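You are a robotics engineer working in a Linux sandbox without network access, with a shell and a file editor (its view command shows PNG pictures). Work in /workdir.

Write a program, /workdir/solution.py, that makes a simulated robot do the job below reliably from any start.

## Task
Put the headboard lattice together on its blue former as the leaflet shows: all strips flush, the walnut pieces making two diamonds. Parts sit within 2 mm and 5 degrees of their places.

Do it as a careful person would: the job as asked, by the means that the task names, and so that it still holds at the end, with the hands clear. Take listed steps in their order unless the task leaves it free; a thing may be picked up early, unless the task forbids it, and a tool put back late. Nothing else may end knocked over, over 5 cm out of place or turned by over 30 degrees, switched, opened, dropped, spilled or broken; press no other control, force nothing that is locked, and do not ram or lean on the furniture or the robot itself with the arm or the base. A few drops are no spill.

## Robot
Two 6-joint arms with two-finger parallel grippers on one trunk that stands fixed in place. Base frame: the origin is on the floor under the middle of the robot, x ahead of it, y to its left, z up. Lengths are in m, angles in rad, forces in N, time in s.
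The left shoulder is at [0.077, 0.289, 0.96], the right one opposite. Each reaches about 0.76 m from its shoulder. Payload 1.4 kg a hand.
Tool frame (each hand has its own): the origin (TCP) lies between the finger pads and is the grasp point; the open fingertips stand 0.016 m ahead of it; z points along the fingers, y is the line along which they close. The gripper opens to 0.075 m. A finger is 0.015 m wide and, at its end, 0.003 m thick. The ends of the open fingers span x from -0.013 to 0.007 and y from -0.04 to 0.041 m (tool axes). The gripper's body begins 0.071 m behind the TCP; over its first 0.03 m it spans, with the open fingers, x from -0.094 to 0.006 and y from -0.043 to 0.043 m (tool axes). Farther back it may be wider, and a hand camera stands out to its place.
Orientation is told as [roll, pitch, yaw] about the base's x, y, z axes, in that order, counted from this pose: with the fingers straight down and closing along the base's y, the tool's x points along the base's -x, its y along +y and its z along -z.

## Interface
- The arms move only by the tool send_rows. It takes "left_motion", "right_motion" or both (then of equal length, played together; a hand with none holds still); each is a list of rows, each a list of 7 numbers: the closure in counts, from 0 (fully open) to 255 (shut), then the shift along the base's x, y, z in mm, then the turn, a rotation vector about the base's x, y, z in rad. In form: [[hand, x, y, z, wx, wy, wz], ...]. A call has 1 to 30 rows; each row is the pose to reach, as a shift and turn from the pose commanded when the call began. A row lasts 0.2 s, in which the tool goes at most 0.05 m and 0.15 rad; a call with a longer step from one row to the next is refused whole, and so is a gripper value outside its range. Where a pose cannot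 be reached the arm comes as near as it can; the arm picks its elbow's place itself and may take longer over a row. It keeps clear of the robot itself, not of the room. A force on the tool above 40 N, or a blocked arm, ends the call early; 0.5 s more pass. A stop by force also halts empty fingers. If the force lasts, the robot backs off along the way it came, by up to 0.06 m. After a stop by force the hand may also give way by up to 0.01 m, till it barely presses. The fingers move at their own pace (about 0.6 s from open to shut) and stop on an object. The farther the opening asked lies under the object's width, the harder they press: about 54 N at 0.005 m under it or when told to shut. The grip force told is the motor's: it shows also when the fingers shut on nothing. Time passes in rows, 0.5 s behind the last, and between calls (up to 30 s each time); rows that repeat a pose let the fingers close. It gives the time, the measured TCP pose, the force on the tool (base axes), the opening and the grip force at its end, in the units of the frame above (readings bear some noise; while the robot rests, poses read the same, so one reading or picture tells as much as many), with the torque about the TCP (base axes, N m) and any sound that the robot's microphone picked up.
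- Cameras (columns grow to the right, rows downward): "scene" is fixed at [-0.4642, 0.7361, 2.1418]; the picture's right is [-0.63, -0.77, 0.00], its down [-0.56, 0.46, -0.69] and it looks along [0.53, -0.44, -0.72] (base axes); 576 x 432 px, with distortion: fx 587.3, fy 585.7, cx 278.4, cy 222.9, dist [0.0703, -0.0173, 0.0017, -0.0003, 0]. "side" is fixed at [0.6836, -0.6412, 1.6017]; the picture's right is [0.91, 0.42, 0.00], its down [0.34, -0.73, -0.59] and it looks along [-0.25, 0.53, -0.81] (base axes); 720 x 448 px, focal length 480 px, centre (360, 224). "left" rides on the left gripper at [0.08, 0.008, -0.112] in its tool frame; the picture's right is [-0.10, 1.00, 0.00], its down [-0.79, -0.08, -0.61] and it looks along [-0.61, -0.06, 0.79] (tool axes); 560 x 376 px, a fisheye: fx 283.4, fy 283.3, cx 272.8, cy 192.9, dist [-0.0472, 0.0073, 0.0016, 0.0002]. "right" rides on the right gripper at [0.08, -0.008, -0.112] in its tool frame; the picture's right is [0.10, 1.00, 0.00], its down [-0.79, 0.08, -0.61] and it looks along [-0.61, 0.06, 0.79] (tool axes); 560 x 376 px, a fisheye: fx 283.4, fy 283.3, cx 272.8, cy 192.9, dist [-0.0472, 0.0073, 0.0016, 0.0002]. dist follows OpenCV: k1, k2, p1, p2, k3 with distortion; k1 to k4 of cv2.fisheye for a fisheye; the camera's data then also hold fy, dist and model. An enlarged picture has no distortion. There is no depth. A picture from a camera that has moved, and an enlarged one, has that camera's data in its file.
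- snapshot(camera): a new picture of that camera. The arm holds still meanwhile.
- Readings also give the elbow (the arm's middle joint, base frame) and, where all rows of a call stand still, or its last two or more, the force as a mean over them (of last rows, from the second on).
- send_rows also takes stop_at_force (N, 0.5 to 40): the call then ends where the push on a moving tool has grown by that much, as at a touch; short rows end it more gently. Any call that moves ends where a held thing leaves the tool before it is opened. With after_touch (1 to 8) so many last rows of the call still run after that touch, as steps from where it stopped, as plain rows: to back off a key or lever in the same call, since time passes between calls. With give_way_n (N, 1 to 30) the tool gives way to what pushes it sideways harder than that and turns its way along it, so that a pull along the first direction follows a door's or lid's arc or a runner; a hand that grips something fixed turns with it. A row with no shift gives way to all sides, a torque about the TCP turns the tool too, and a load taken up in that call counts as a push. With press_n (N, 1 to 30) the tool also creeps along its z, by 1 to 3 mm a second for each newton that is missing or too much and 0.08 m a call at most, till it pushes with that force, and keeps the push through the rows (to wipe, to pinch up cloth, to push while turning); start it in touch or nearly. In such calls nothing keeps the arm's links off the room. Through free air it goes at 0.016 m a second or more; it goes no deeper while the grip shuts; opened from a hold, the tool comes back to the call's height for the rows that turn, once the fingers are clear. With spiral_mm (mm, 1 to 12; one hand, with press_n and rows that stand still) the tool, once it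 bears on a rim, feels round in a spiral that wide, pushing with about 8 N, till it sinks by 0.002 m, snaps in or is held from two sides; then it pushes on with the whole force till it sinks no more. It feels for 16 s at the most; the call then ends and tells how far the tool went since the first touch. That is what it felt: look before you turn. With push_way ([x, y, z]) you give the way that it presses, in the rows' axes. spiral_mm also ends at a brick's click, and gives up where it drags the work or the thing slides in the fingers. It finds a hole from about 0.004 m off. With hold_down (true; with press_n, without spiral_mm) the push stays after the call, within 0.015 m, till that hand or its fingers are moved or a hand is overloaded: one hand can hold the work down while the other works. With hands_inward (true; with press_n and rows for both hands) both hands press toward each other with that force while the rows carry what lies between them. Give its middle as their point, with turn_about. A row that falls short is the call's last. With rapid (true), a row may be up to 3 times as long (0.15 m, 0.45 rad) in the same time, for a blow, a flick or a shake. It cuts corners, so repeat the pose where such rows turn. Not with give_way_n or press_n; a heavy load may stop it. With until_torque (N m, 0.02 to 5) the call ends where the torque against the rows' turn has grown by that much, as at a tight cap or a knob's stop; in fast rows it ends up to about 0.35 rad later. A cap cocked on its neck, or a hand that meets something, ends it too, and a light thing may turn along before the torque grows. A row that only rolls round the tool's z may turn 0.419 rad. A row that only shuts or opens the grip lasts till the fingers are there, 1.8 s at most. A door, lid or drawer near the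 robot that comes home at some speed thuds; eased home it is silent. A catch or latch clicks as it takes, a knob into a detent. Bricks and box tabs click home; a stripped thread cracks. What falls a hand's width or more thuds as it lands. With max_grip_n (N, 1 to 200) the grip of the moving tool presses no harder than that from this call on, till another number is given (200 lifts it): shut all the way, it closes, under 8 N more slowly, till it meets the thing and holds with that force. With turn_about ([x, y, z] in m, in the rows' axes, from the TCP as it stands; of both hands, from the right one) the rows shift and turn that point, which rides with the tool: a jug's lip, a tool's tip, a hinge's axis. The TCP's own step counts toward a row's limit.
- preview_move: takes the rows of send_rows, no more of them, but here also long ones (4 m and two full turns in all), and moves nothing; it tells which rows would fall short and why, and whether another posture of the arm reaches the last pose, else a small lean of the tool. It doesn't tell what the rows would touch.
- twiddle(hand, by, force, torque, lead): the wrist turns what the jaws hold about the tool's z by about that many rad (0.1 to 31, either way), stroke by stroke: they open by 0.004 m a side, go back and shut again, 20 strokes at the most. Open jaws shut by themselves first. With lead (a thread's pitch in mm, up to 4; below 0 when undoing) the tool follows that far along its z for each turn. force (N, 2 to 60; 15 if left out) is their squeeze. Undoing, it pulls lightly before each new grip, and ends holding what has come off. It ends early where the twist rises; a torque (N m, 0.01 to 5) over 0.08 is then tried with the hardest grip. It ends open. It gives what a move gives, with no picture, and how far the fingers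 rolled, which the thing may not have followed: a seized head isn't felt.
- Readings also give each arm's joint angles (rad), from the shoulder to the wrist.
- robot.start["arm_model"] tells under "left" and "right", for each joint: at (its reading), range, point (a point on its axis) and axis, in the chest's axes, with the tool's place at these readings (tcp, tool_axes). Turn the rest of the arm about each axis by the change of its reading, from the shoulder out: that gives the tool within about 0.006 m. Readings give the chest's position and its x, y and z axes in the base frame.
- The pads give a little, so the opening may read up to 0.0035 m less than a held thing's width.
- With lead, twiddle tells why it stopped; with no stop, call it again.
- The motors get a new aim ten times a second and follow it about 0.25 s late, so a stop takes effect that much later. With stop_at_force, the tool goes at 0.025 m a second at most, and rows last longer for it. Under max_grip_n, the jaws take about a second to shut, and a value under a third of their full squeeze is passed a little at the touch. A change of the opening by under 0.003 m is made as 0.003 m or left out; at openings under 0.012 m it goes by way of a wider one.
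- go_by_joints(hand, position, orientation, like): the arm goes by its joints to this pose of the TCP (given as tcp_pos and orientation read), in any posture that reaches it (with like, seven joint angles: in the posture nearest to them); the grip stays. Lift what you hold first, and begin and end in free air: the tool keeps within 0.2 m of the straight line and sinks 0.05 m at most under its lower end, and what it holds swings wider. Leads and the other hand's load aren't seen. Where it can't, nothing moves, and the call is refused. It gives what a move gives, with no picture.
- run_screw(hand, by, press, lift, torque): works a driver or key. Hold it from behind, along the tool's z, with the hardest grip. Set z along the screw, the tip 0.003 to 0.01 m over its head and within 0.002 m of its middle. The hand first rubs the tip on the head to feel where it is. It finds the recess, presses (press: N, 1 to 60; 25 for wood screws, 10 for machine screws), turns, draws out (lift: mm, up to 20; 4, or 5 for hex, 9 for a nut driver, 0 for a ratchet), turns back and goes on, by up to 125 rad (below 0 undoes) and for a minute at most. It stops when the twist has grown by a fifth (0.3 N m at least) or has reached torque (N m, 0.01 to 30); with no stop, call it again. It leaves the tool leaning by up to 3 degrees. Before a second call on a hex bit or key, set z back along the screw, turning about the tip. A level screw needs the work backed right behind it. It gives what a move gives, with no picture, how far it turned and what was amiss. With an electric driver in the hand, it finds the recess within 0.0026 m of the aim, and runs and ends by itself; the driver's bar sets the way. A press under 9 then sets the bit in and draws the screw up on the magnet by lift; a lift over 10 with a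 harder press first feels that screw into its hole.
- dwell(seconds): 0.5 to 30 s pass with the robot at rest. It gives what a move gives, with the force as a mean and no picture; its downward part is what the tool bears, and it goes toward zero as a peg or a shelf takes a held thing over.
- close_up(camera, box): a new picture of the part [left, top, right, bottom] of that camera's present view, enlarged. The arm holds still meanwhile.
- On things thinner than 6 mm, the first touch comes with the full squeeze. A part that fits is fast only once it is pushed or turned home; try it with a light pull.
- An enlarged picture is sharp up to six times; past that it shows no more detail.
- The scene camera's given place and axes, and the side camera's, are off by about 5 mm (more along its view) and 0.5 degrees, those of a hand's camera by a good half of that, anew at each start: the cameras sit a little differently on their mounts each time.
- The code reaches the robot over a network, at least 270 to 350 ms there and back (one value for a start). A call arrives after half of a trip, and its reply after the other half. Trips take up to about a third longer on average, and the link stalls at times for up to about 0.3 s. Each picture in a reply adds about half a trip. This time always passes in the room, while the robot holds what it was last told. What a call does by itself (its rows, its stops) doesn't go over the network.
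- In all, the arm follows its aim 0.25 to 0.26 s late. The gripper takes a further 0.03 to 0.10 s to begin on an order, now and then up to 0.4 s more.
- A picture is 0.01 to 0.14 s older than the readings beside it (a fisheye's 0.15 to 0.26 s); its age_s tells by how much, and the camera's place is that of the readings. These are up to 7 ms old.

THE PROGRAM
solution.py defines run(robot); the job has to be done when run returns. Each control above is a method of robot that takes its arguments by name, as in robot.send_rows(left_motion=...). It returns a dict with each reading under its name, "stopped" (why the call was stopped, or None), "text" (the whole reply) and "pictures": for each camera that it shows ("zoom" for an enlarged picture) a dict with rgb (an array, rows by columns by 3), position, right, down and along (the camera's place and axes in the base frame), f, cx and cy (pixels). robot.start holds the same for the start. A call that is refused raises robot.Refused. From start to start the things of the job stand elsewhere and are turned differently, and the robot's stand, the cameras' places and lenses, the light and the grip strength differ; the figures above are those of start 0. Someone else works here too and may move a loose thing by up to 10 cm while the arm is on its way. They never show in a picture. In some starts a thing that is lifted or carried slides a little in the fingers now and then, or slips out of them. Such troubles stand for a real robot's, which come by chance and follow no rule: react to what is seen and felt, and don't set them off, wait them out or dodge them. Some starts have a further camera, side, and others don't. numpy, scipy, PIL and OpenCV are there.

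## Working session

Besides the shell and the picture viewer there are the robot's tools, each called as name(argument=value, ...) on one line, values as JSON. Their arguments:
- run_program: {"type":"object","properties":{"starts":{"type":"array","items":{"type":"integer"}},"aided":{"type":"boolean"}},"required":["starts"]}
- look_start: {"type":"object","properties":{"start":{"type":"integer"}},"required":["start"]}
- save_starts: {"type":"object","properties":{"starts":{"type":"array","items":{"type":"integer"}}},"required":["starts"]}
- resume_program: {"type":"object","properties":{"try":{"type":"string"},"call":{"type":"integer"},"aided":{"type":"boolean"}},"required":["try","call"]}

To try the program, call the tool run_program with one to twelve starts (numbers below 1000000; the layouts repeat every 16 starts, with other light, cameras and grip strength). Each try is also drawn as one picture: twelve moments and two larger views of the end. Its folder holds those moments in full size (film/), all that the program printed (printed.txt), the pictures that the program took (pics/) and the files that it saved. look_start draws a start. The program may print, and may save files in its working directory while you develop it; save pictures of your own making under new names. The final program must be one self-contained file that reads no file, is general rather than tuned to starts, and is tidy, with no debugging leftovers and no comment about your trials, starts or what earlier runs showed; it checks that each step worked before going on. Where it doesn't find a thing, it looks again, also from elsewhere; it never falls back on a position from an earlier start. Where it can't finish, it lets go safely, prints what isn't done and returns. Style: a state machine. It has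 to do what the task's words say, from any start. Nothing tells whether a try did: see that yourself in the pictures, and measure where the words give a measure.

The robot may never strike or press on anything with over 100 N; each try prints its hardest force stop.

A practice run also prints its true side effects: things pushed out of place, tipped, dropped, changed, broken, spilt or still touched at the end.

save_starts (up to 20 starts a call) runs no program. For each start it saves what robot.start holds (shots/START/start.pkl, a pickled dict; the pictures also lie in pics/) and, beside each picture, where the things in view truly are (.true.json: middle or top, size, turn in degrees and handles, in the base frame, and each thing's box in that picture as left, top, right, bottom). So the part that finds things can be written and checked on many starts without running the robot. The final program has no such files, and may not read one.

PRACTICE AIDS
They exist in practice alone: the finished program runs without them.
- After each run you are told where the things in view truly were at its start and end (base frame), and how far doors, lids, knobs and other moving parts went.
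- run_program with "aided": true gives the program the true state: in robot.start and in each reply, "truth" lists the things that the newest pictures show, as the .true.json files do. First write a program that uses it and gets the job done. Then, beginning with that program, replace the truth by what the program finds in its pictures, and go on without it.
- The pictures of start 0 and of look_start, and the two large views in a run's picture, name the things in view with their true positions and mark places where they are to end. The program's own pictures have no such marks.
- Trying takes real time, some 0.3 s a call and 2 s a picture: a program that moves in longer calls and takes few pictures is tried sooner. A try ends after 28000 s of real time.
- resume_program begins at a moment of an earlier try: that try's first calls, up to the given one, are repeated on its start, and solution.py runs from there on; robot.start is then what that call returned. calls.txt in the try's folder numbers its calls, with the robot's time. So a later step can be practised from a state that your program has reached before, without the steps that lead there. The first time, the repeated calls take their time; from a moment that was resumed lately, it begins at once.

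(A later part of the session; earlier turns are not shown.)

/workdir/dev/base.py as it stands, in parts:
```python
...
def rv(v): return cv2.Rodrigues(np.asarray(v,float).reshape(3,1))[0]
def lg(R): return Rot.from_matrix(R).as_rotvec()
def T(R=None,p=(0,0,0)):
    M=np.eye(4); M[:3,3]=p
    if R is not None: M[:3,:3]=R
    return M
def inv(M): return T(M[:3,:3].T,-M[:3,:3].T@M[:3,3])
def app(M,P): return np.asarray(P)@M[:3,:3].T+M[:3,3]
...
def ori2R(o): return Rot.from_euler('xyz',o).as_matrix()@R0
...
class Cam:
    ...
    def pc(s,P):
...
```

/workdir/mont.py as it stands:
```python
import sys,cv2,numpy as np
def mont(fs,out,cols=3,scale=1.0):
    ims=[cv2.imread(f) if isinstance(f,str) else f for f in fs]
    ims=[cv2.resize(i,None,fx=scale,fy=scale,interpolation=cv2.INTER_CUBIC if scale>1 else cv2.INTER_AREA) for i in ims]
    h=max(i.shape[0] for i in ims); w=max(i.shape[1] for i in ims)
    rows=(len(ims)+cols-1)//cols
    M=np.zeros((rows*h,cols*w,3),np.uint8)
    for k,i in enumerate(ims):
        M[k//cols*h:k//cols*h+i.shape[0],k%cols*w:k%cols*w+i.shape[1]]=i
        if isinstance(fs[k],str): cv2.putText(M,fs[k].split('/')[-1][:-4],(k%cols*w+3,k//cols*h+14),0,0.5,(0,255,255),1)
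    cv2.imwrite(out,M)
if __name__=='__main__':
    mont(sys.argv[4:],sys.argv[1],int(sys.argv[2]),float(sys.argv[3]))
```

```bash
cd /workdir; cat > dev/vis.py <<'E'
from base import *
import time
np.set_printoptions(precision=4,suppress=True,linewidth=170)
NONE,BLUE,COMB,PALE,WALNUT,GREEN,HAND=range(7)
class Shape:
    def __init__(s): s.planes=[];s.mats=[];s.segs=[]
    def solid(s,pts,mat):
        from scipy.spatial import ConvexHull
        eq=np.unique(ConvexHull(pts).equations.round(7),axis=0); s.planes.append(eq); s.mats.append(mat)
    def prism(s,poly,axis,lo,hi,mat=None,edges=True):
        a=np.insert(np.array(poly,float),axis,lo,1)/1000; b=np.insert(np.array(poly,float),axis,hi,1)/1000
        if mat is not None: s.solid(np.vstack([a,b]),mat)
        if edges:
            for i in range(len(a)): s.segs+=[(a[i-1],a[i]),(b[i-1],b[i]),(a[i],b[i])]
    def box(s,x,y,z,mat,edges=False):
        s.prism([(x[0],y[0]),(x[1],y[0]),(x[1],y[1]),(x[0],y[1])],2,min(z),max(z),mat,edges)
    def done(s,step=0.002):
        P=[];D=[];I=[]
        for k,(a,b) in enumerate(s.segs):
            L=np.linalg.norm(b-a); n=max(1,int(round((L-0.002)/(step if L<0.03 else 1.6*step))))
            t=(0.001+(L-0.002)*(np.arange(n)+.5)/n)/L
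            P.append(a+t[:,None]*(b-a)); D.append(np.tile((b-a)/L,(n,1))); I.append(np.full(n,k))
        s.P=np.vstack(P) if P else np.zeros((0,3)); s.D=np.vstack(D) if P else np.zeros((0,3)); s.I=np.concatenate(I) if P else []
        m=max(len(p) for p in s.planes)
        s.E=np.array([np.vstack([p]+[p[:1]]*(m-len(p))) for p in s.planes]); s.mats=np.array(s.mats)
        return s
def strip(L,n,w,sg):
    s=Shape(); c=(np.arange(n)-(n-1)/2)*70; xs=np.r_[-L/2,np.c_[c-w/2,c+w/2].ravel(),L/2]
    s.box((-L/2,L/2),(-5,5),(-10*sg,0),PALE); out=[(L/2,-10*sg),(-L/2,-10*sg)]
    for i in range(n+1):
        a,b=xs[2*i:2*i+2]; s.box((a,b),(-5,5),(0,10*sg),PALE)
        out+=[(a,0)]*(i>0)+[(a,10*sg),(b,10*sg)]+[(b,0)]*(i<n)
    s.prism(out,1,-5,5); return s.done()
def diag(L=84,W=8,H=20):
    s=Shape(); a=L/2;b=W/2
    s.prism([(a,0),(a-b,b),(b-a,b),(-a,0),(b-a,-b),(a-b,-b)],2,-H/2,H/2,WALNUT); return s.done()
def former(L=360,W=186,H=24,xi=153,xs=165.5,ch=8,sw=11,pitch=70):
    s=Shape(); s.box((-L/2,L/2),(-W/2,W/2),(-H,0),BLUE,True)
    c=np.array([-pitch,0,pitch]); ys=np.r_[-W/2,np.c_[c-sw/2,c+sw/2].ravel(),W/2]
    for g in (1,-1):
        s.box((g*xs,g*L/2),(-W/2,W/2),(0,ch),COMB); out=[(g*L/2,W/2),(g*L/2,-W/2)]
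        for i in range(4):
            a,b=ys[2*i:2*i+2]; s.box((g*xi,g*xs),(a,b),(0,ch),COMB)
            out+=[(g*xs,a)]*(i>0)+[(g*xi,a),(g*xi,b)]+[(g*xs,b)]*(i<3)
        s.prism(out,2,0,ch)
    return s.done()
def cast(bodies,rays):
    """bodies: (shape, pose in camera). rays N x 3 unit. returns dist, mat, normal(cam), body"""
    N=len(rays); dist=np.full(N,9.0); mat=np.zeros(N,int); nrm=np.zeros((N,3)); who=np.full(N,-1)
    for k,(sh,M) in enumerate(bodies):
        n=sh.E[...,:3]@M[:3,:3].T; off=sh.E[...,3]-n@M[:3,3]
        den=np.einsum('rk,spk->rsp',rays,n); den=np.where(np.abs(den)<1e-9,1e-9,den); t=-off/den
        tin=np.where(den<0,t,-9); tout=np.where(den>0,t,9).min(2); f=tin.argmax(2); tin=tin.max(2)
        tin=np.where((tin<tout)&(tin>0),tin,9); j=tin.argmin(1); r=np.arange(N); d=tin[r,j]; b=d<dist
        dist[b]=d[b]; mat[b]=sh.mats[j[b]]; nrm[b]=n[j[b],f[r,j][b]]; who[b]=k
    return dist,mat,nrm,who
CH={BLUE:(-.27,.22),COMB:(.27,-.25),PALE:(.06,-.2),WALNUT:(.26,-.14),GREEN:(-.14,-.1),HAND:(0,.01)}
class View(Cam):
    def __init__(s,p,wb=(0,0)):
        Cam.__init__(s,p); im=p['rgb'].astype(np.float32); s.h,s.w=im.shape[:2]
        s.im=cv2.GaussianBlur(im,(0,0),0.7); L=np.log(s.im+8)
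        s.F=np.dstack([L[...,0]-L[...,1]-wb[0],L[...,2]-L[...,1]-wb[1],L[...,1]]).astype(np.float32)
        s.ok=(cv2.erode((cv2.blur(im.max(2),(3,3))>3).astype(np.uint8),np.ones((7,7)))>0)
    def at(s,im,uv): return cv2.remap(im,uv[...,0].astype(np.float32),uv[...,1].astype(np.float32),cv2.INTER_LINEAR,borderMode=cv2.BORDER_REPLICATE)
def probs(F):
    ll=np.stack([np.full(F.shape[:-1],-4.5)]+[-((F[...,0]-a)**2+(F[...,1]-b)**2)/(2*.07**2) for a,b in CH.values()],-1)
    ll[...,COMB]-=np.clip(4.2-F[...,2],0,9)*5; ll[...,WALNUT]-=np.clip(F[...,2]-4.6,0,9)*8
    p=np.exp(ll-ll.max(-1,keepdims=True)); return p/p.sum(-1,keepdims=True)
def unit(v): return v/np.linalg.norm(v,axis=-1,keepdims=True)
def samples(v,moving,others,every=1):
    P=np.vstack([app(M,sh.P[::every]) for sh,M in moving]); D=np.vstack([sh.D[::every]@M[:3,:3].T for sh,M in moving])
    idx=np.arange(len(P)); own=np.concatenate([np.full(len(sh.P[::every]),k) for k,(sh,M) in enumerate(moving)])
    uv=v.pc(P); k=(P[:,2]>0.02)&(uv[:,0]>3)&(uv[:,0]<v.w-4)&(uv[:,1]>3)&(uv[:,1]<v.h-4)
    k[k]=v.ok[uv[k,1].astype(int),uv[k,0].astype(int)]
    P,D,idx,own=P[k],D[k],idx[k],own[k]
    d=np.linalg.norm(P,axis=1); m=np.cross(P/d[:,None],D); sn=np.linalg.norm(m,axis=1); m/=sn[:,None]+1e-9
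    e=(d*1.0/v.f)[:,None]*m; bodies=moving+others
    A=cast(bodies,unit(P-e)); B=cast(bodies,unit(P+e))
    near=np.minimum(A[0],B[0]); tol=0.0008+3*d/v.f
    k=(near>d-tol)&(sn>0.3)&((A[1]!=B[1])|((A[2]*B[2]).sum(1)<0.9))&(A[1]!=HAND)&(B[1]!=HAND)&(near<d+0.01)
    P,D,m=P[k],D[k],m[k]; uv=v.pc(P)
    Jp=np.stack([(v.pc(P+1e-5*a)-uv)/1e-5 for a in np.eye(3)],-1)
    t=unit(np.einsum('nij,nj->ni',Jp,D)); n=np.c_[-t[:,1],t[:,0]]
    g=np.einsum('ni,nij->nj',n,Jp); sg=np.sign((g*m).sum(1))[:,None]
    return dict(P=P,uv=uv,n=n*sg,t=t,g=g*sg,a=A[1][k],b=B[1][k],na=A[2][k],nb=B[2][k],idx=idx[k],own=own[k])
def search(v,S,R):
    st=0.5 if R<6 else 1.0; w=int(round(max(2,min(R/3,5))/st)); K=int(R/st)+w; o=np.arange(-K,K+1)*st
    pts=S['uv'][:,None]+o[None,:,None]*S['n'][:,None]
    F=sum(v.at(v.F,pts+j*S['t'][:,None]) for j in (-1.2,0,1.2))/3
    I=sum(v.at(v.im,pts+j*S['t'][:,None]) for j in (-1.2,0,1.2))/3
    p=probs(F); r=np.arange(len(F)); a,b=S['a'],S['b']
    pa=p[r,:,a]; pb=p[r,:,b]; pa,pb=np.where((a==0)[:,None],1-pb,pa),np.where((b==0)[:,None],1-pa,pb)
    c=np.cumsum(np.pad(pa-pb,((0,0),(1,0))),1); i=np.arange(w,2*K+1-w)
    cls=((c[:,i]-c[:,i-w])-(c[:,i+w+1]-c[:,i+1]))/(2*w)
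    G=np.linalg.norm(I[:,2:]-I[:,:-2],axis=2)/(2*st); G=np.pad(G,((0,0),(1,1)))
    rel=G[:,i]/(I[:,i].mean(2)+15)
    peak=(G[:,i]>=G[:,i-1])&(G[:,i]>G[:,i+1])
    same=(a==b)[:,None]
    sc=np.where(same,0.4*(R<6),0.1*(R<6)+np.clip(cls,0,1))*np.clip(rel/0.08,0,1)*peak*np.exp(-.5*(o[i]/R)**2)
    j=sc.argmax(1); s=sc[r,j]; j=i[j]
    d=(G[r,j-1]-G[r,j+1])/(2*(G[r,j-1]-2*G[r,j]+G[r,j+1])-1e-9)
    return o[j]+st*np.clip(d,-1,1),np.where(s>0.06,np.clip(s*2,0,1),0)
def expm(x): return T(rv(x[3:]),x[:3])
def fit(v,moving,others,sched=(30,20,12,8,5,3,2),sig=(0.03,0.1),dbg=None):
    c=np.mean([M[:3,3] for _,M in moving],0); X=np.eye(4); W0=np.diag([sig[0]**-2]*3+[sig[1]**-2]*3); tot=np.zeros(6)
    for R in sched:
        S=samples(v,[(sh,X@M) for sh,M in moving],others,2 if R>6 else 1)
        if len(S['P'])<8: return None
        s,w=search(v,S,R); Jm=np.c_[S['g'],np.cross(S['P']-app(X,c),S['g'])]; x=np.zeros(6)
        for sc in np.geomspace(R,max(0.4,R/6),6):
            r=Jm@x-s; ww=w/(1+(r/sc)**2)**2/(2*sc)**2; H=Jm.T@(Jm*ww[:,None])
            x=np.linalg.solve(H+W0,Jm.T@(ww*s)-W0@tot)
        tot+=x; cc=T(None,app(X,c)); X=cc@expm(x)@inv(cc)@X
    r=Jm@x-s; good=(w>0)&(np.abs(r)<1.0)
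    return dict(X=X,H=H,S=S,s=s,w=w,r=r,good=good,frac=good.mean(),n=good.sum(),rms=np.sqrt(np.mean(r[good]**2)) if good.any() else 9,c=app(X,c))
def draw(v,res,k=2,im=None):
    if im is None: im=cv2.resize(v.rgb[...,::-1],None,fx=k,fy=k,interpolation=cv2.INTER_CUBIC)
    if res is None: return im
    S=res['S']
    for uv,n,s,r,g in zip(S['uv'],S['n'],res['s'],res['r'],res['good']):
        p=(uv+n*(s+r)+.5)*k-.5; cv2.circle(im,(int(p[0]*16),int(p[1]*16)),14,(0,255,0) if g else (0,0,255),-1,cv2.LINE_AA,4)
    return im
def hand(w):
    s=Shape()
    for g in (1,-1):
        s.solid(np.array([[9,g*(w/2-3),19],[-15,g*(w/2-3),19],[9,g*(w/2+7),19],[-15,g*(w/2+7),19],[9,g*(w/2-3),-75],[9,g*(w/2+30),-60],[-80,g*(w/2-3),-60],[-80,g*(w/2+30),-60]])/1000,HAND)
    s.box((-95,9),(-60,60),(-110,-60),HAND)
    return s.done()
E
cat > t3.py <<'E'
import sys; sys.path.insert(0,'dev')
from vis import *
from mont import mont
FC={10:(0.47,-0.05),2:(0.47,-0.1),7:(0.52,0)}
F=former(); out=[]; allr={}
for s in (10,2,7):
  log=pickle.load(open(f'runs/005_start{s}/log.pkl','rb')); W=T(rv([0,0,np.pi/2]),[*FC[s],0.763]); rs=[]
  for e in log:
    if e['kind']=='snap':
        h=e['kw']['c']; p=e['pics'][h]; v=View(p); tool=T(ori2R(e['r'][h+'_orientation']),e['r'][h+'_tcp_pos'])
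        H=[(hand(e['r'][h+'_gripper_width']*1000),inv(v.T)@tool)]; M=inv(v.T)@W; t0=time.time()
        r=fit(v,[(F,M)],H,(45,45,30,20,12,8,5,3,2,2))
        if r is None: print('none'); M=None; continue
        M=r['X']@M; C=W@inv(M); D=C@inv(v.T)
        rs.append(dict(h=h,q=np.array(e['r'][h+'_joint angles'])[J],tool=tool,v=[p],M=M,H=H,frac=r['frac']))
        if s==10 and len(out)<9: out.append(draw(v,r,1.1)); print(h,(app(D,tool[:3,3])-tool[:3,3])*1000,np.degrees(lg(D[:3,:3])),'%.2f %d %.2f %.1fs'%(r['frac'],r['n'],r['rms'],time.time()-t0))
    if e['kind']=='zoom' and M is not None: rs[-1]['v'].append(e['pics']['zoom'])
  allr[s]=rs; print(np.round([r['frac'] for r in rs],2))
pickle.dump(allr,open('dev/cal0.pkl','wb'))
mont(out,'v/a.png',3)
E
python3 t3.py
```

```text
right [16.9116 -5.6594 -4.7821] [ 0.8099  3.4931 -4.0804] 0.73 328 0.36 0.1s
right [ 6.9742 -5.0754 -3.9606] [ 0.6639  4.0627 -4.0011] 0.73 357 0.39 0.1s
right [13.8131 -4.2645 -5.0057] [ 0.9534  3.9943 -4.1115] 0.62 367 0.39 0.1s
right [ 1.6484 -5.7263 -7.0961] [ 0.5116  3.9491 -3.5735] 0.70 404 0.33 0.1s
right [ 4.1882 -1.8293 -9.6903] [ 1.6236  3.1971 -3.3822] 0.70 363 0.29 0.1s
right [ 4.4945 -3.6184 -3.3918] [-1.2532  3.3996 -4.4617] 0.63 339 0.44 0.1s
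right [ 3.2522 -2.5522 -3.555 ] [-1.2251  3.3272 -4.3049] 0.63 335 0.46 0.1s
right [ 9.1697 -7.334  -1.9189] [-0.908   4.4757 -4.1525] 0.62 342 0.43 0.1s
right [ 4.8941 -4.0285 -3.0288] [-1.2553  3.3708 -4.5711] 0.65 349 0.46 0.1s
[0.73 0.73 0.62 0.7  0.7  0.63 0.63 0.62 0.65 0.62 0.71 0.75 0.63 0.69 0.71 0.97 0.99 0.96 0.98 0.96 0.75 0.95 0.77 0.62 0.73 0.72 0.72 0.72 0.72 0.74 0.64 0.76 0.65
 0.7  0.64 0.65 0.67 0.8  0.8  0.81 0.79 0.86 0.69 0.95 0.71 0.67 0.71 0.66 0.69 0.73 0.75 0.73 0.72 0.73 0.66 0.76 0.77 0.78 0.77 0.78 0.69 0.72 0.75 0.89 0.69 0.7
 0.71 0.7  0.69 0.71 0.57 0.73 0.73 0.7  0.74 0.8  0.77 0.74 0.72 0.71]
[0.64 0.73 0.79 0.65 0.76 0.74 0.75 0.74 0.73 0.75 0.63 0.77 0.69 0.72 0.75 0.65 0.65 0.64 0.66 0.64 0.85 0.97 0.71 0.83 0.85 0.79 0.76 0.69 0.85 0.81 0.69 0.77 0.78
 0.77 0.77 0.77 0.76 0.77 0.77 0.76 0.69 0.79 0.85 0.67 0.64 0.74 0.82 0.7  0.72 0.83 0.76 0.82 0.9  0.81 0.86 0.74 0.73 0.73 0.73 0.71 0.99 0.72 0.76 0.78 0.68 0.81
 0.81 0.82 0.83 0.8  0.79 0.85 0.73 0.79 0.84 0.84 0.87 0.87 0.88 0.88]
[0.66 0.84 0.75 0.7  0.77 0.66 0.66 0.7  0.67 0.7  0.68 0.8  1.   0.7  1.   0.73 0.69 0.74 0.71 0.73 0.71 0.67 0.71 0.73 0.66 0.7  0.81 0.8  0.71 0.8  0.66 0.65 0.68
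 0.83 0.81 0.82 0.82 0.81 0.82 0.83 0.83 0.82 0.82 0.81 0.74 0.78 0.75 0.73 0.73 0.74 0.76 0.97 0.79 0.68 0.74 0.79 0.78 0.78 0.79 0.77 0.6  0.71 0.86 0.84 0.74 0.82
 0.83 0.84 0.83 0.83 0.67 0.75 0.73 0.67 0.63 0.65 0.67 0.68 0.69 0.69]
```

View /workdir/v/a.png

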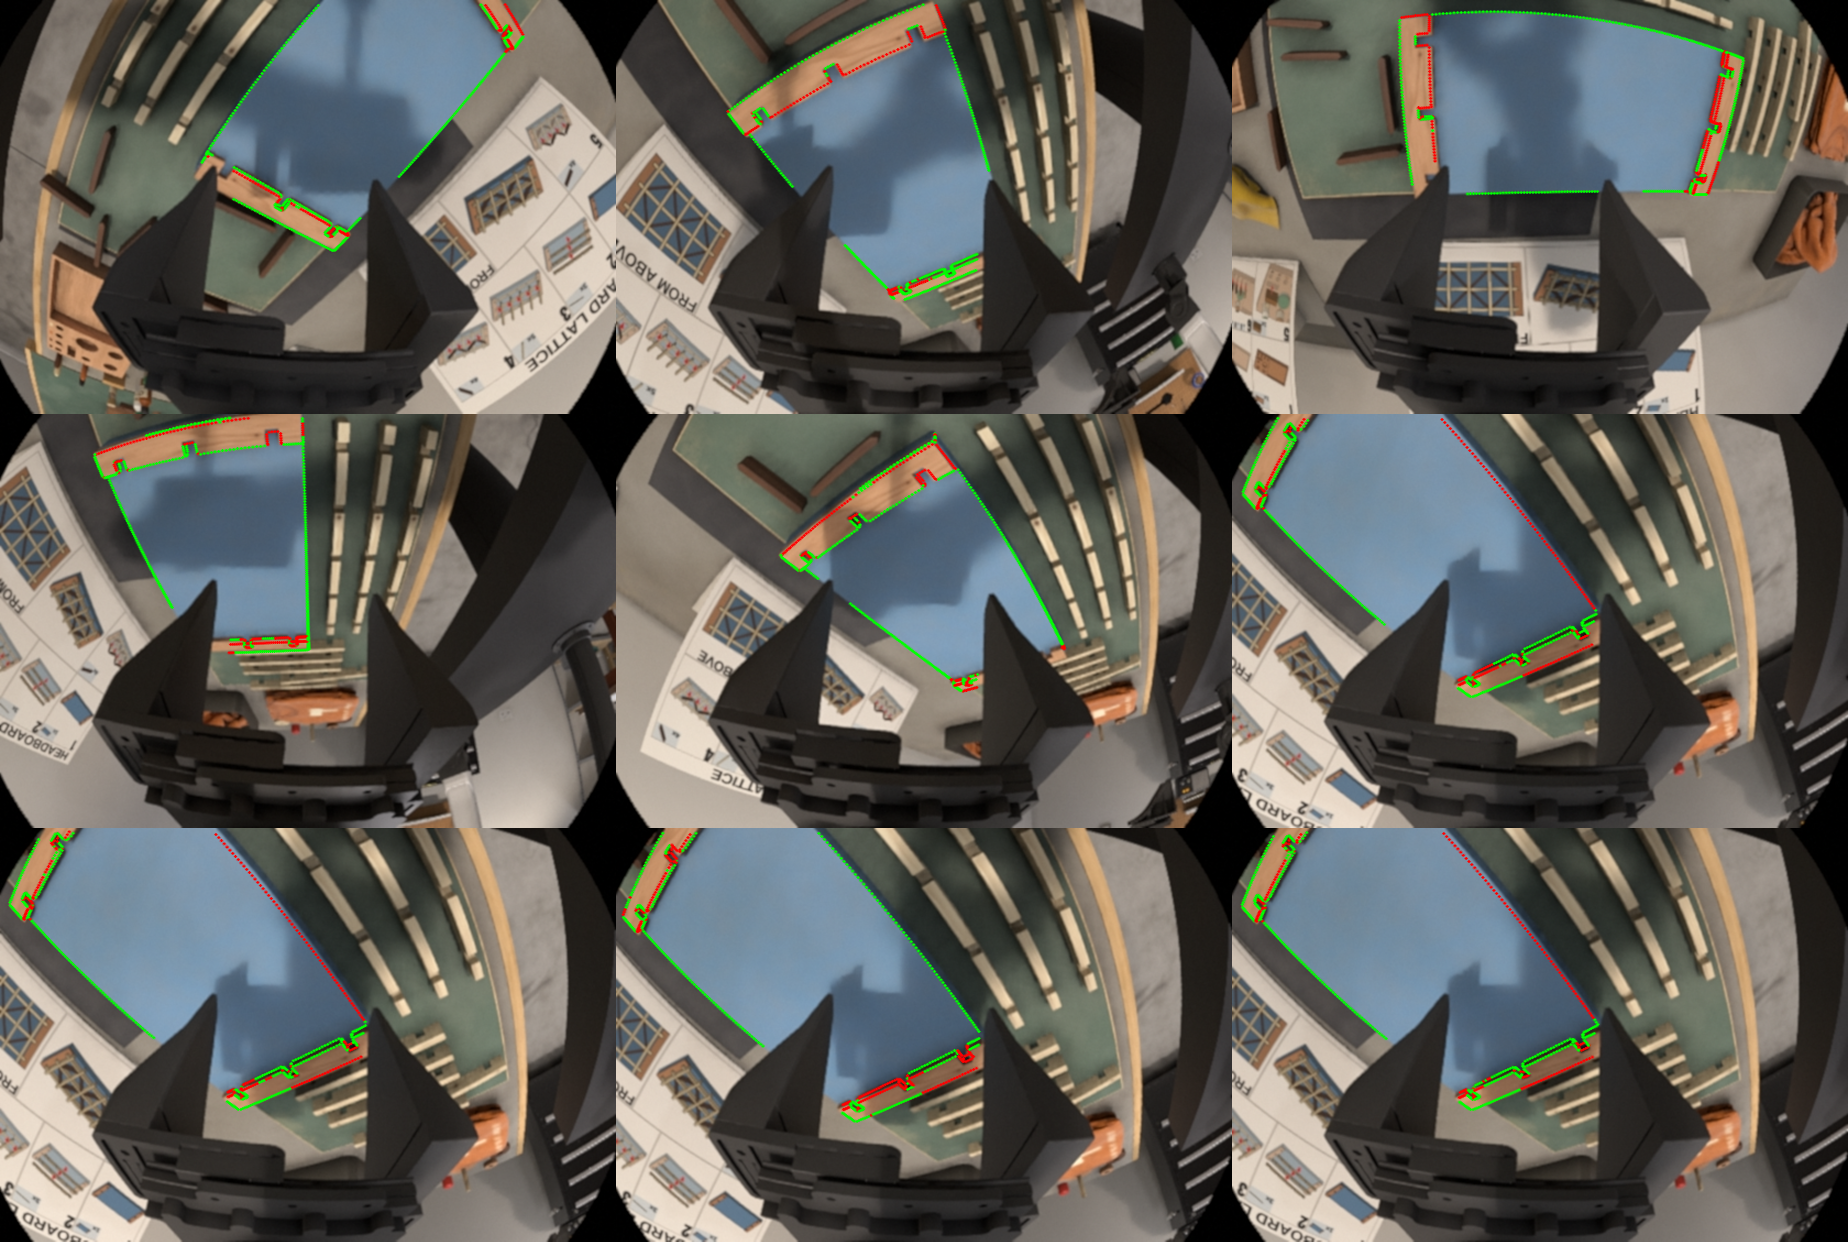

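```bash
cd /workdir; cat > dev/ba.py <<'E'
from vis import *
def dshape(make,par,name):
    sh=make(**par); s2=make(**{**par,name:par[name]+0.01})
    A=np.array(sh.segs); B=np.array(s2.segs); a=A[sh.I,0]; b=A[sh.I,1]
    t=((sh.P-a)*(b-a)).sum(1)/((b-a)**2).sum(1); d=(B-A)[sh.I]/0.01
    return d[:,0]*(1-t[:,None])+d[:,1]*t[:,None]
def ba(make,par,names,items,sched):
    """items: dict(views,M,H)"""
    for R in sched:
        sh=make(**par); dP=np.stack([dshape(make,par,n) for n in names],-1); n=len(names); blocks=[]
        for it in items:
            Js=[];ss=[];ws=[];Jt=[]
            for v in it['views']:
                S=samples(v,[(sh,it['M'])],it['H'])
                if len(S['P'])<5: continue
                s,w=search(v,S,R); Js.append(np.c_[S['g'],np.cross(S['P']-it['M'][:3,3],S['g'])]); ss.append(s); ws.append(w)
                Jt.append(np.einsum('ni,nik->nk',S['g']@it['M'][:3,:3],dP[S['idx']]))
            blocks.append([np.vstack(Js),np.vstack(Jt),np.concatenate(ss),np.concatenate(ws),np.zeros(6)])
        th=np.zeros(n)
        for sc in np.geomspace(R,max(.5,R/4),5):
            Hs=np.eye(n)*1e-3; bs=np.zeros(n); keep=[]
            for A,B,s,w,x in blocks:
                r=A@x+B@th-s; ww=w/(1+(r/sc)**2)**2; Hi=np.linalg.inv(A.T@(A*ww[:,None])+np.diag([1e4]*3+[1e3]*3)); AB=A.T@(B*ww[:,None]); As=A.T@(ww*s)
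                Hs+=B.T@(B*ww[:,None])-AB.T@Hi@AB; bs+=B.T@(ww*s)-AB.T@Hi@As; keep.append((Hi,AB,As))
            th=np.linalg.solve(Hs,bs)
            for bl,(Hi,AB,As) in zip(blocks,keep): bl[4]=Hi@(As-AB@th)
        rr=np.concatenate([np.where(w>0,A@x+B@th-s,9) for A,B,s,w,x in blocks])
        for it,bl in zip(items,blocks):
            c=T(None,it['M'][:3,3]); it['M']=c@expm(bl[4])@inv(c)@it['M']
        par={**par,**{k:par[k]+d for k,d in zip(names,th)}}
        print(R,{k:round(float(x),2) for k,x in par.items()},'inl %.3f med %.3f'%((abs(rr)<1).mean(),np.median(abs(rr))),flush=True)
    return par
E
cat > t4.py <<'E'
import sys; sys.path.insert(0,'dev')
from ba import *
allr=pickle.load(open('dev/cal0.pkl','rb'))
items=[dict(r,views=[View(p) for p in r['v']]) for s in (2,7) for r in allr[s] if len(r['v'])==2][::2]
par=dict(L=360,W=186,H=24,xi=153,xs=165.5,ch=8,sw=11,pitch=70)
par=ba(former,par,['L','W','H','xi','xs','ch','sw'],items,(10,10,8,6,5,4,3,3,2,2,2))
E
time python3 t4.py
```

```text
10 {'L': 359.12, 'W': 188.29, 'H': 25.12, 'xi': 149.94, 'xs': 165.15, 'ch': 8.54, 'sw': 11.05, 'pitch': 70.0} inl 0.599 med 0.430
10 {'L': 358.58, 'W': 188.16, 'H': 25.54, 'xi': 149.62, 'xs': 164.94, 'ch': 8.51, 'sw': 11.03, 'pitch': 70.0} inl 0.603 med 0.417
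8 {'L': 358.54, 'W': 188.14, 'H': 25.58, 'xi': 149.59, 'xs': 164.92, 'ch': 8.48, 'sw': 11.03, 'pitch': 70.0} inl 0.602 med 0.406
6 {'L': 358.49, 'W': 188.11, 'H': 25.61, 'xi': 149.53, 'xs': 164.86, 'ch': 8.46, 'sw': 11.03, 'pitch': 70.0} inl 0.598 med 0.402
5 {'L': 359.02, 'W': 188.78, 'H': 23.68, 'xi': 149.77, 'xs': 165.1, 'ch': 8.66, 'sw': 10.94, 'pitch': 70.0} inl 0.903 med 0.247
4 {'L': 359.14, 'W': 188.87, 'H': 23.4, 'xi': 149.84, 'xs': 165.17, 'ch': 8.68, 'sw': 10.94, 'pitch': 70.0} inl 0.909 med 0.236
3 {'L': 359.18, 'W': 188.88, 'H': 23.27, 'xi': 149.86, 'xs': 165.19, 'ch': 8.67, 'sw': 10.94, 'pitch': 70.0} inl 0.914 med 0.226
3 {'L': 359.19, 'W': 188.89, 'H': 23.25, 'xi': 149.87, 'xs': 165.19, 'ch': 8.68, 'sw': 10.94, 'pitch': 70.0} inl 0.914 med 0.224
2 {'L': 359.19, 'W': 188.87, 'H': 23.17, 'xi': 149.88, 'xs': 165.2, 'ch': 8.66, 'sw': 10.93, 'pitch': 70.0} inl 0.922 med 0.214
2 {'L': 359.17, 'W': 188.85, 'H': 23.16, 'xi': 149.87, 'xs': 165.19, 'ch': 8.66, 'sw': 10.93, 'pitch': 70.0} inl 0.922 med 0.211
2 {'L': 359.15, 'W': 188.84, 'H': 23.15, 'xi': 149.85, 'xs': 165.18, 'ch': 8.66, 'sw': 10.92, 'pitch': 70.0} inl 0.922 med 0.210
real	0m18.740s
user	0m17.143s
sys	0m1.783s
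```

```bash
cd /workdir; cat > t5.py <<'E'
import sys; sys.path.insert(0,'dev')
from ba import *
from mont import mont
allr=pickle.load(open('dev/cal0.pkl','rb'))
F=former(L=360,W=189.6,H=24,xi=150,xs=165.3,ch=8.8,sw=10.7); out=[]
for s in allr:
    for r in allr[s]:
        v=View(r['v'][0]); x=fit(v,[(F,r['M'])],r['H'],(12,8,5,3,2,2),sig=(0.03,0.1)); r['M']=x['X']@r['M']; r['frac']=x['frac']; r['Hm']=x['H']; r['c']=x['c']; r['rms']=x['rms']
        if len(r['v'])==2 and s==7 and len(out)<6:
            v=View(r['v'][1]); y=fit(v,[(F,r['M'])],r['H'],(3,),sig=(1e-6,1e-6))
            if y and y['n']>150:
                im=draw(v,y,2); u=y['S']['uv'][y['S']['a']==COMB]; u=np.median(u,0)*2; a,b=np.clip(u-300,0,520).astype(int); out.append(im[b:b+600,a:a+600])
    print(np.round([r['frac'] for r in allr[s]],2).min(), np.median([r['rms'] for r in allr[s]]))
pickle.dump(allr,open('dev/cal1.pkl','wb'))
mont(out,'v/a.png',3)
E
time python3 t5.py
```

```text
0.86 0.281537175269441
0.86 0.2771225556398754
0.89 0.28818466383403596
real	0m15.148s
user	0m14.359s
sys	0m0.991s
```

View /workdir/v/a.png

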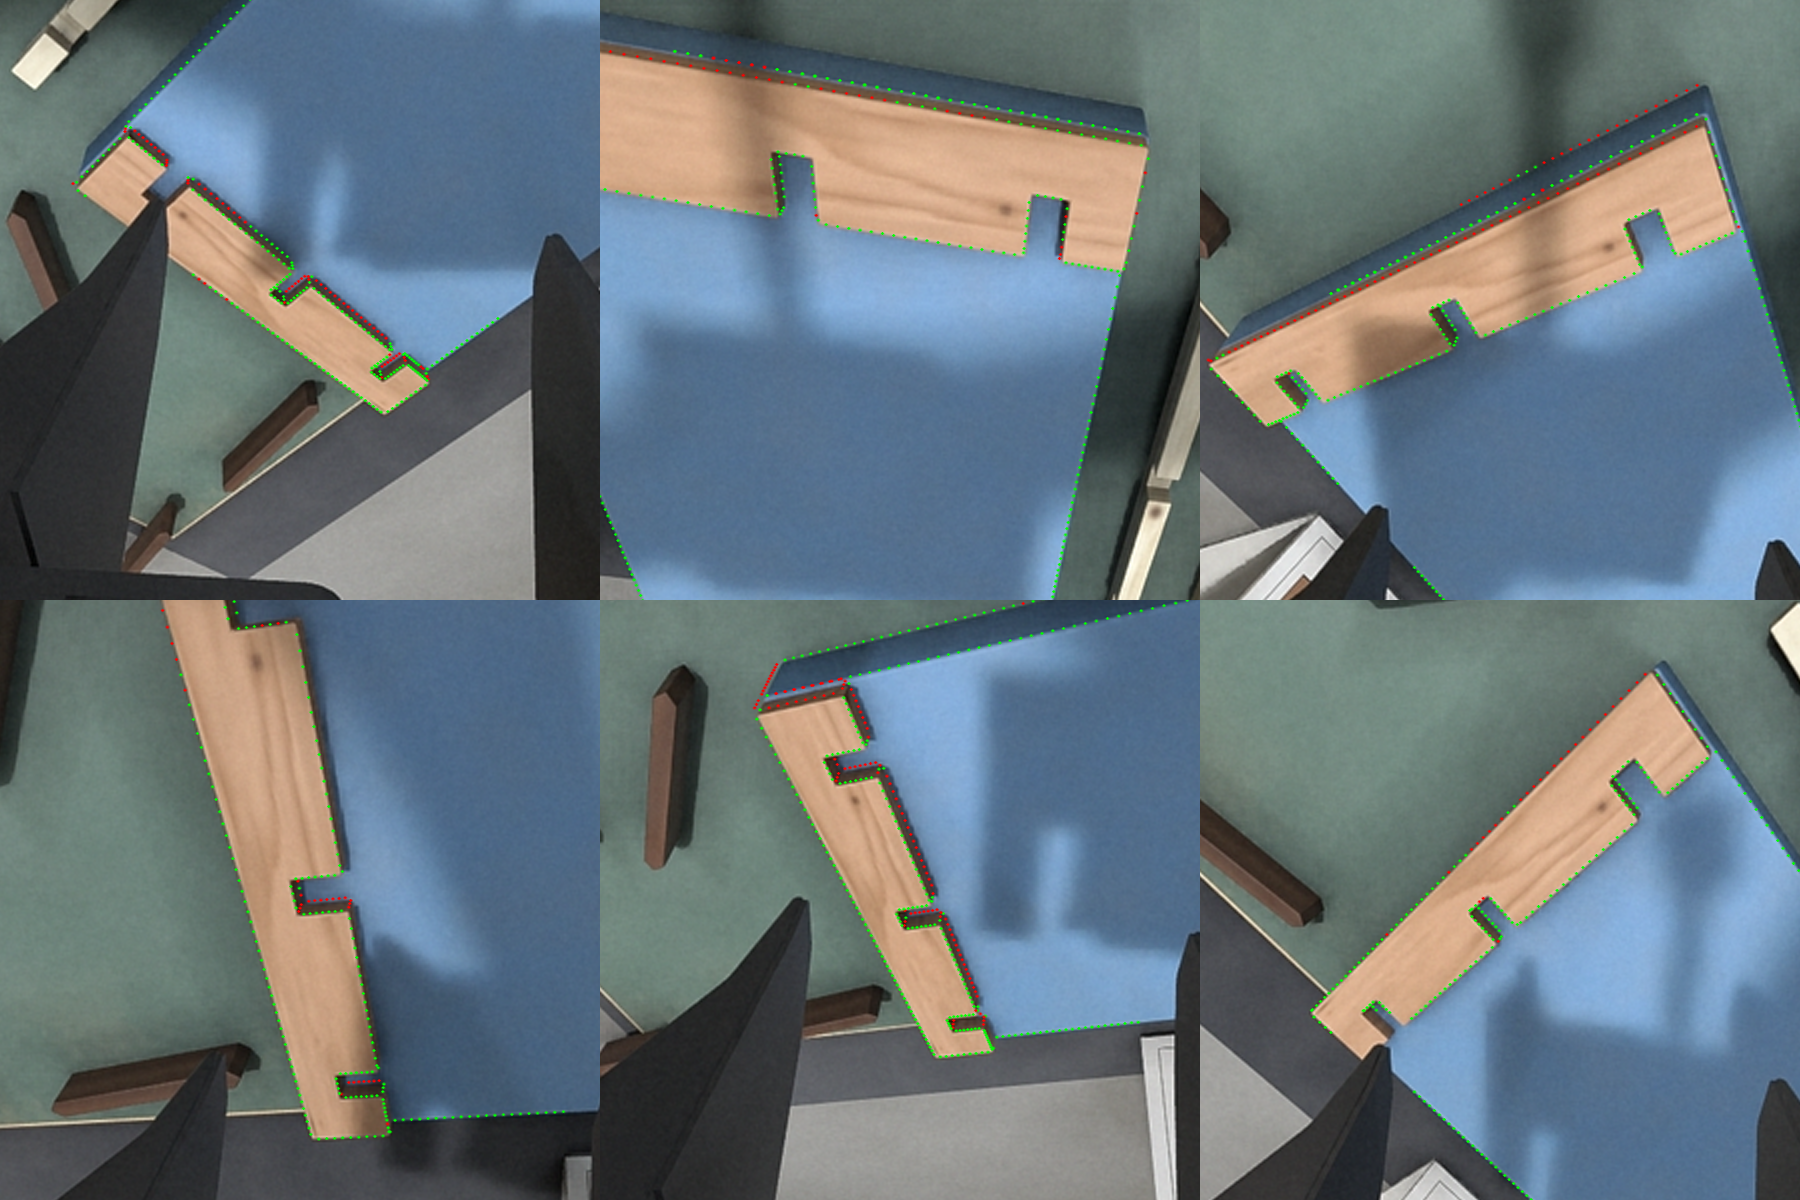

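```bash
cd /workdir; python3 - <<'E'
s=open('dev/vis.py').read()
a=s.index('def former('); b=s.index('def cast(')
s=s[:a]+'''def former(L=360,W=190,H=24,L2=358.5,W2=188.5,xi=150,xs=165.3,ch=8,c0=0,sw=10.7,pitch=70):
    s=Shape(); s.box((-L/2,L/2),(-W/2,W/2),(-H,0),BLUE,True)
    c=np.array([-pitch,0,pitch]); ys=np.r_[-W2/2,np.c_[c-sw/2,c+sw/2].ravel(),W2/2]
    for g in (1,-1):
        s.box((g*xs,g*L2/2),(-W2/2,W2/2),(0,ch),COMB); out=[(g*L2/2,W2/2),(g*L2/2,-W2/2)]
        for i in range(4):
            a,b=ys[2*i:2*i+2]; s.box((g*xi,g*xs),(a,b),(0,ch),COMB)
            out+=[(g*xs,a)]*(i>0)+[(g*xi,a),(g*xi,b)]+[(g*xs,b)]*(i<3)
        s.prism(out,2,c0,ch)
    return s.done()
'''+s[b:]
s=s.replace("s.im=cv2.GaussianBlur(im,(0,0),0.7); L=np.log(s.im+8)","L=np.log(cv2.GaussianBlur(im,(0,0),0.7)+8); s.im=cv2.GaussianBlur(255*(im/255)**GAMMA[0],(0,0),0.7)").replace("CH={","GAMMA=[1.0]\nCH={").replace("rel=G[:,i]/(I[:,i].mean(2)+15)","rel=G[:,i]/(I[:,i].mean(2)+255*(15/255)**GAMMA[0])/GAMMA[0]")
open('dev/vis.py','w').write(s)
E
cat > t4.py <<'E'
import sys; sys.path.insert(0,'dev')
from ba import *
import vis
allr=pickle.load(open('dev/cal1.pkl','rb'))
for g in (1.0,2.2):
  vis.GAMMA[0]=g
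  for kind in (0,1):
    print('gamma',g,'kind',kind)
    items=[dict(r,views=[View(r['v'][kind])]) for s in (2,7,10) for r in allr[s] if len(r['v'])==2][::2]
    items=[i for i in items if len(samples(i['views'][0],[(former(),i['M'])],i['H'])['P'])>200]
    par=dict(L=360,W=190,H=24,L2=358.5,W2=188.5,xi=150,xs=165.3,ch=8,c0=0,sw=10.7,pitch=70)
    import io,contextlib
    f=io.StringIO()
    with contextlib.redirect_stdout(f): par=ba(former,par,['L','W','H','L2','W2','xi','xs','ch','sw'],items,(4,3,2,2))
    print(len(items),f.getvalue().splitlines()[-1])
  F=former(**par); D=[]
  for s in (2,7,10):
    for r in allr[s][::2]:
      if len(r['v'])<2: continue
      v=View(r['v'][0]); x=fit(v,[(F,r['M'])],r['H'],(3,2,2)); M=x['X']@r['M']
      v=View(r['v'][1]); S=samples(v,[(F,M)],r['H'])
      if len(S['P'])<200: continue
      o,w=search(v,S,3); A=np.c_[S['n'],(S['n']*(S['uv']-280)).sum(1)/280]; ww=w.copy()
      for _ in range(5):
        y=np.linalg.solve(A.T@(A*ww[:,None]),A.T@(ww*o)); ww=w/(1+((A@y-o)/.7)**2)**2
      D.append(np.r_[y,v.f])
  D=np.array(D); print('zoom offset px',np.median(D,0),D.std(0))
E
time python3 t4.py
```

```text
gamma 1.0 kind 0
81 2 {'L': 359.28, 'W': 189.44, 'H': 23.61, 'L2': 360.1, 'W2': 187.7, 'xi': 150.32, 'xs': 165.6, 'ch': 8.89, 'c0': 0.0, 'sw': 10.84, 'pitch': 70.0} inl 0.952 med 0.131
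gamma 1.0 kind 1
65 2 {'L': 359.96, 'W': 189.6, 'H': 23.17, 'L2': 359.85, 'W2': 187.57, 'xi': 150.19, 'xs': 165.52, 'ch': 9.18, 'c0': 0.0, 'sw': 10.86, 'pitch': 70.0} inl 0.913 med 0.125
zoom offset px [  0.5108   0.4613  -0.0168 368.2   ] [0.2531 0.2957 0.3528 0.    ]
gamma 2.2 kind 0
81 2 {'L': 358.97, 'W': 189.18, 'H': 24.09, 'L2': 359.66, 'W2': 187.36, 'xi': 150.41, 'xs': 165.77, 'ch': 9.23, 'c0': 0.0, 'sw': 11.19, 'pitch': 70.0} inl 0.935 med 0.107
gamma 2.2 kind 1
65 2 {'L': 359.73, 'W': 189.44, 'H': 23.49, 'L2': 359.66, 'W2': 187.45, 'xi': 150.23, 'xs': 165.62, 'ch': 9.32, 'c0': 0.0, 'sw': 11.04, 'pitch': 70.0} inl 0.899 med 0.116
zoom offset px [  0.5303   0.4536   0.1981 368.2   ] [0.2363 0.2748 0.3317 0.    ]
real	0m40.927s
user	0m39.222s
sys	0m1.859s
```

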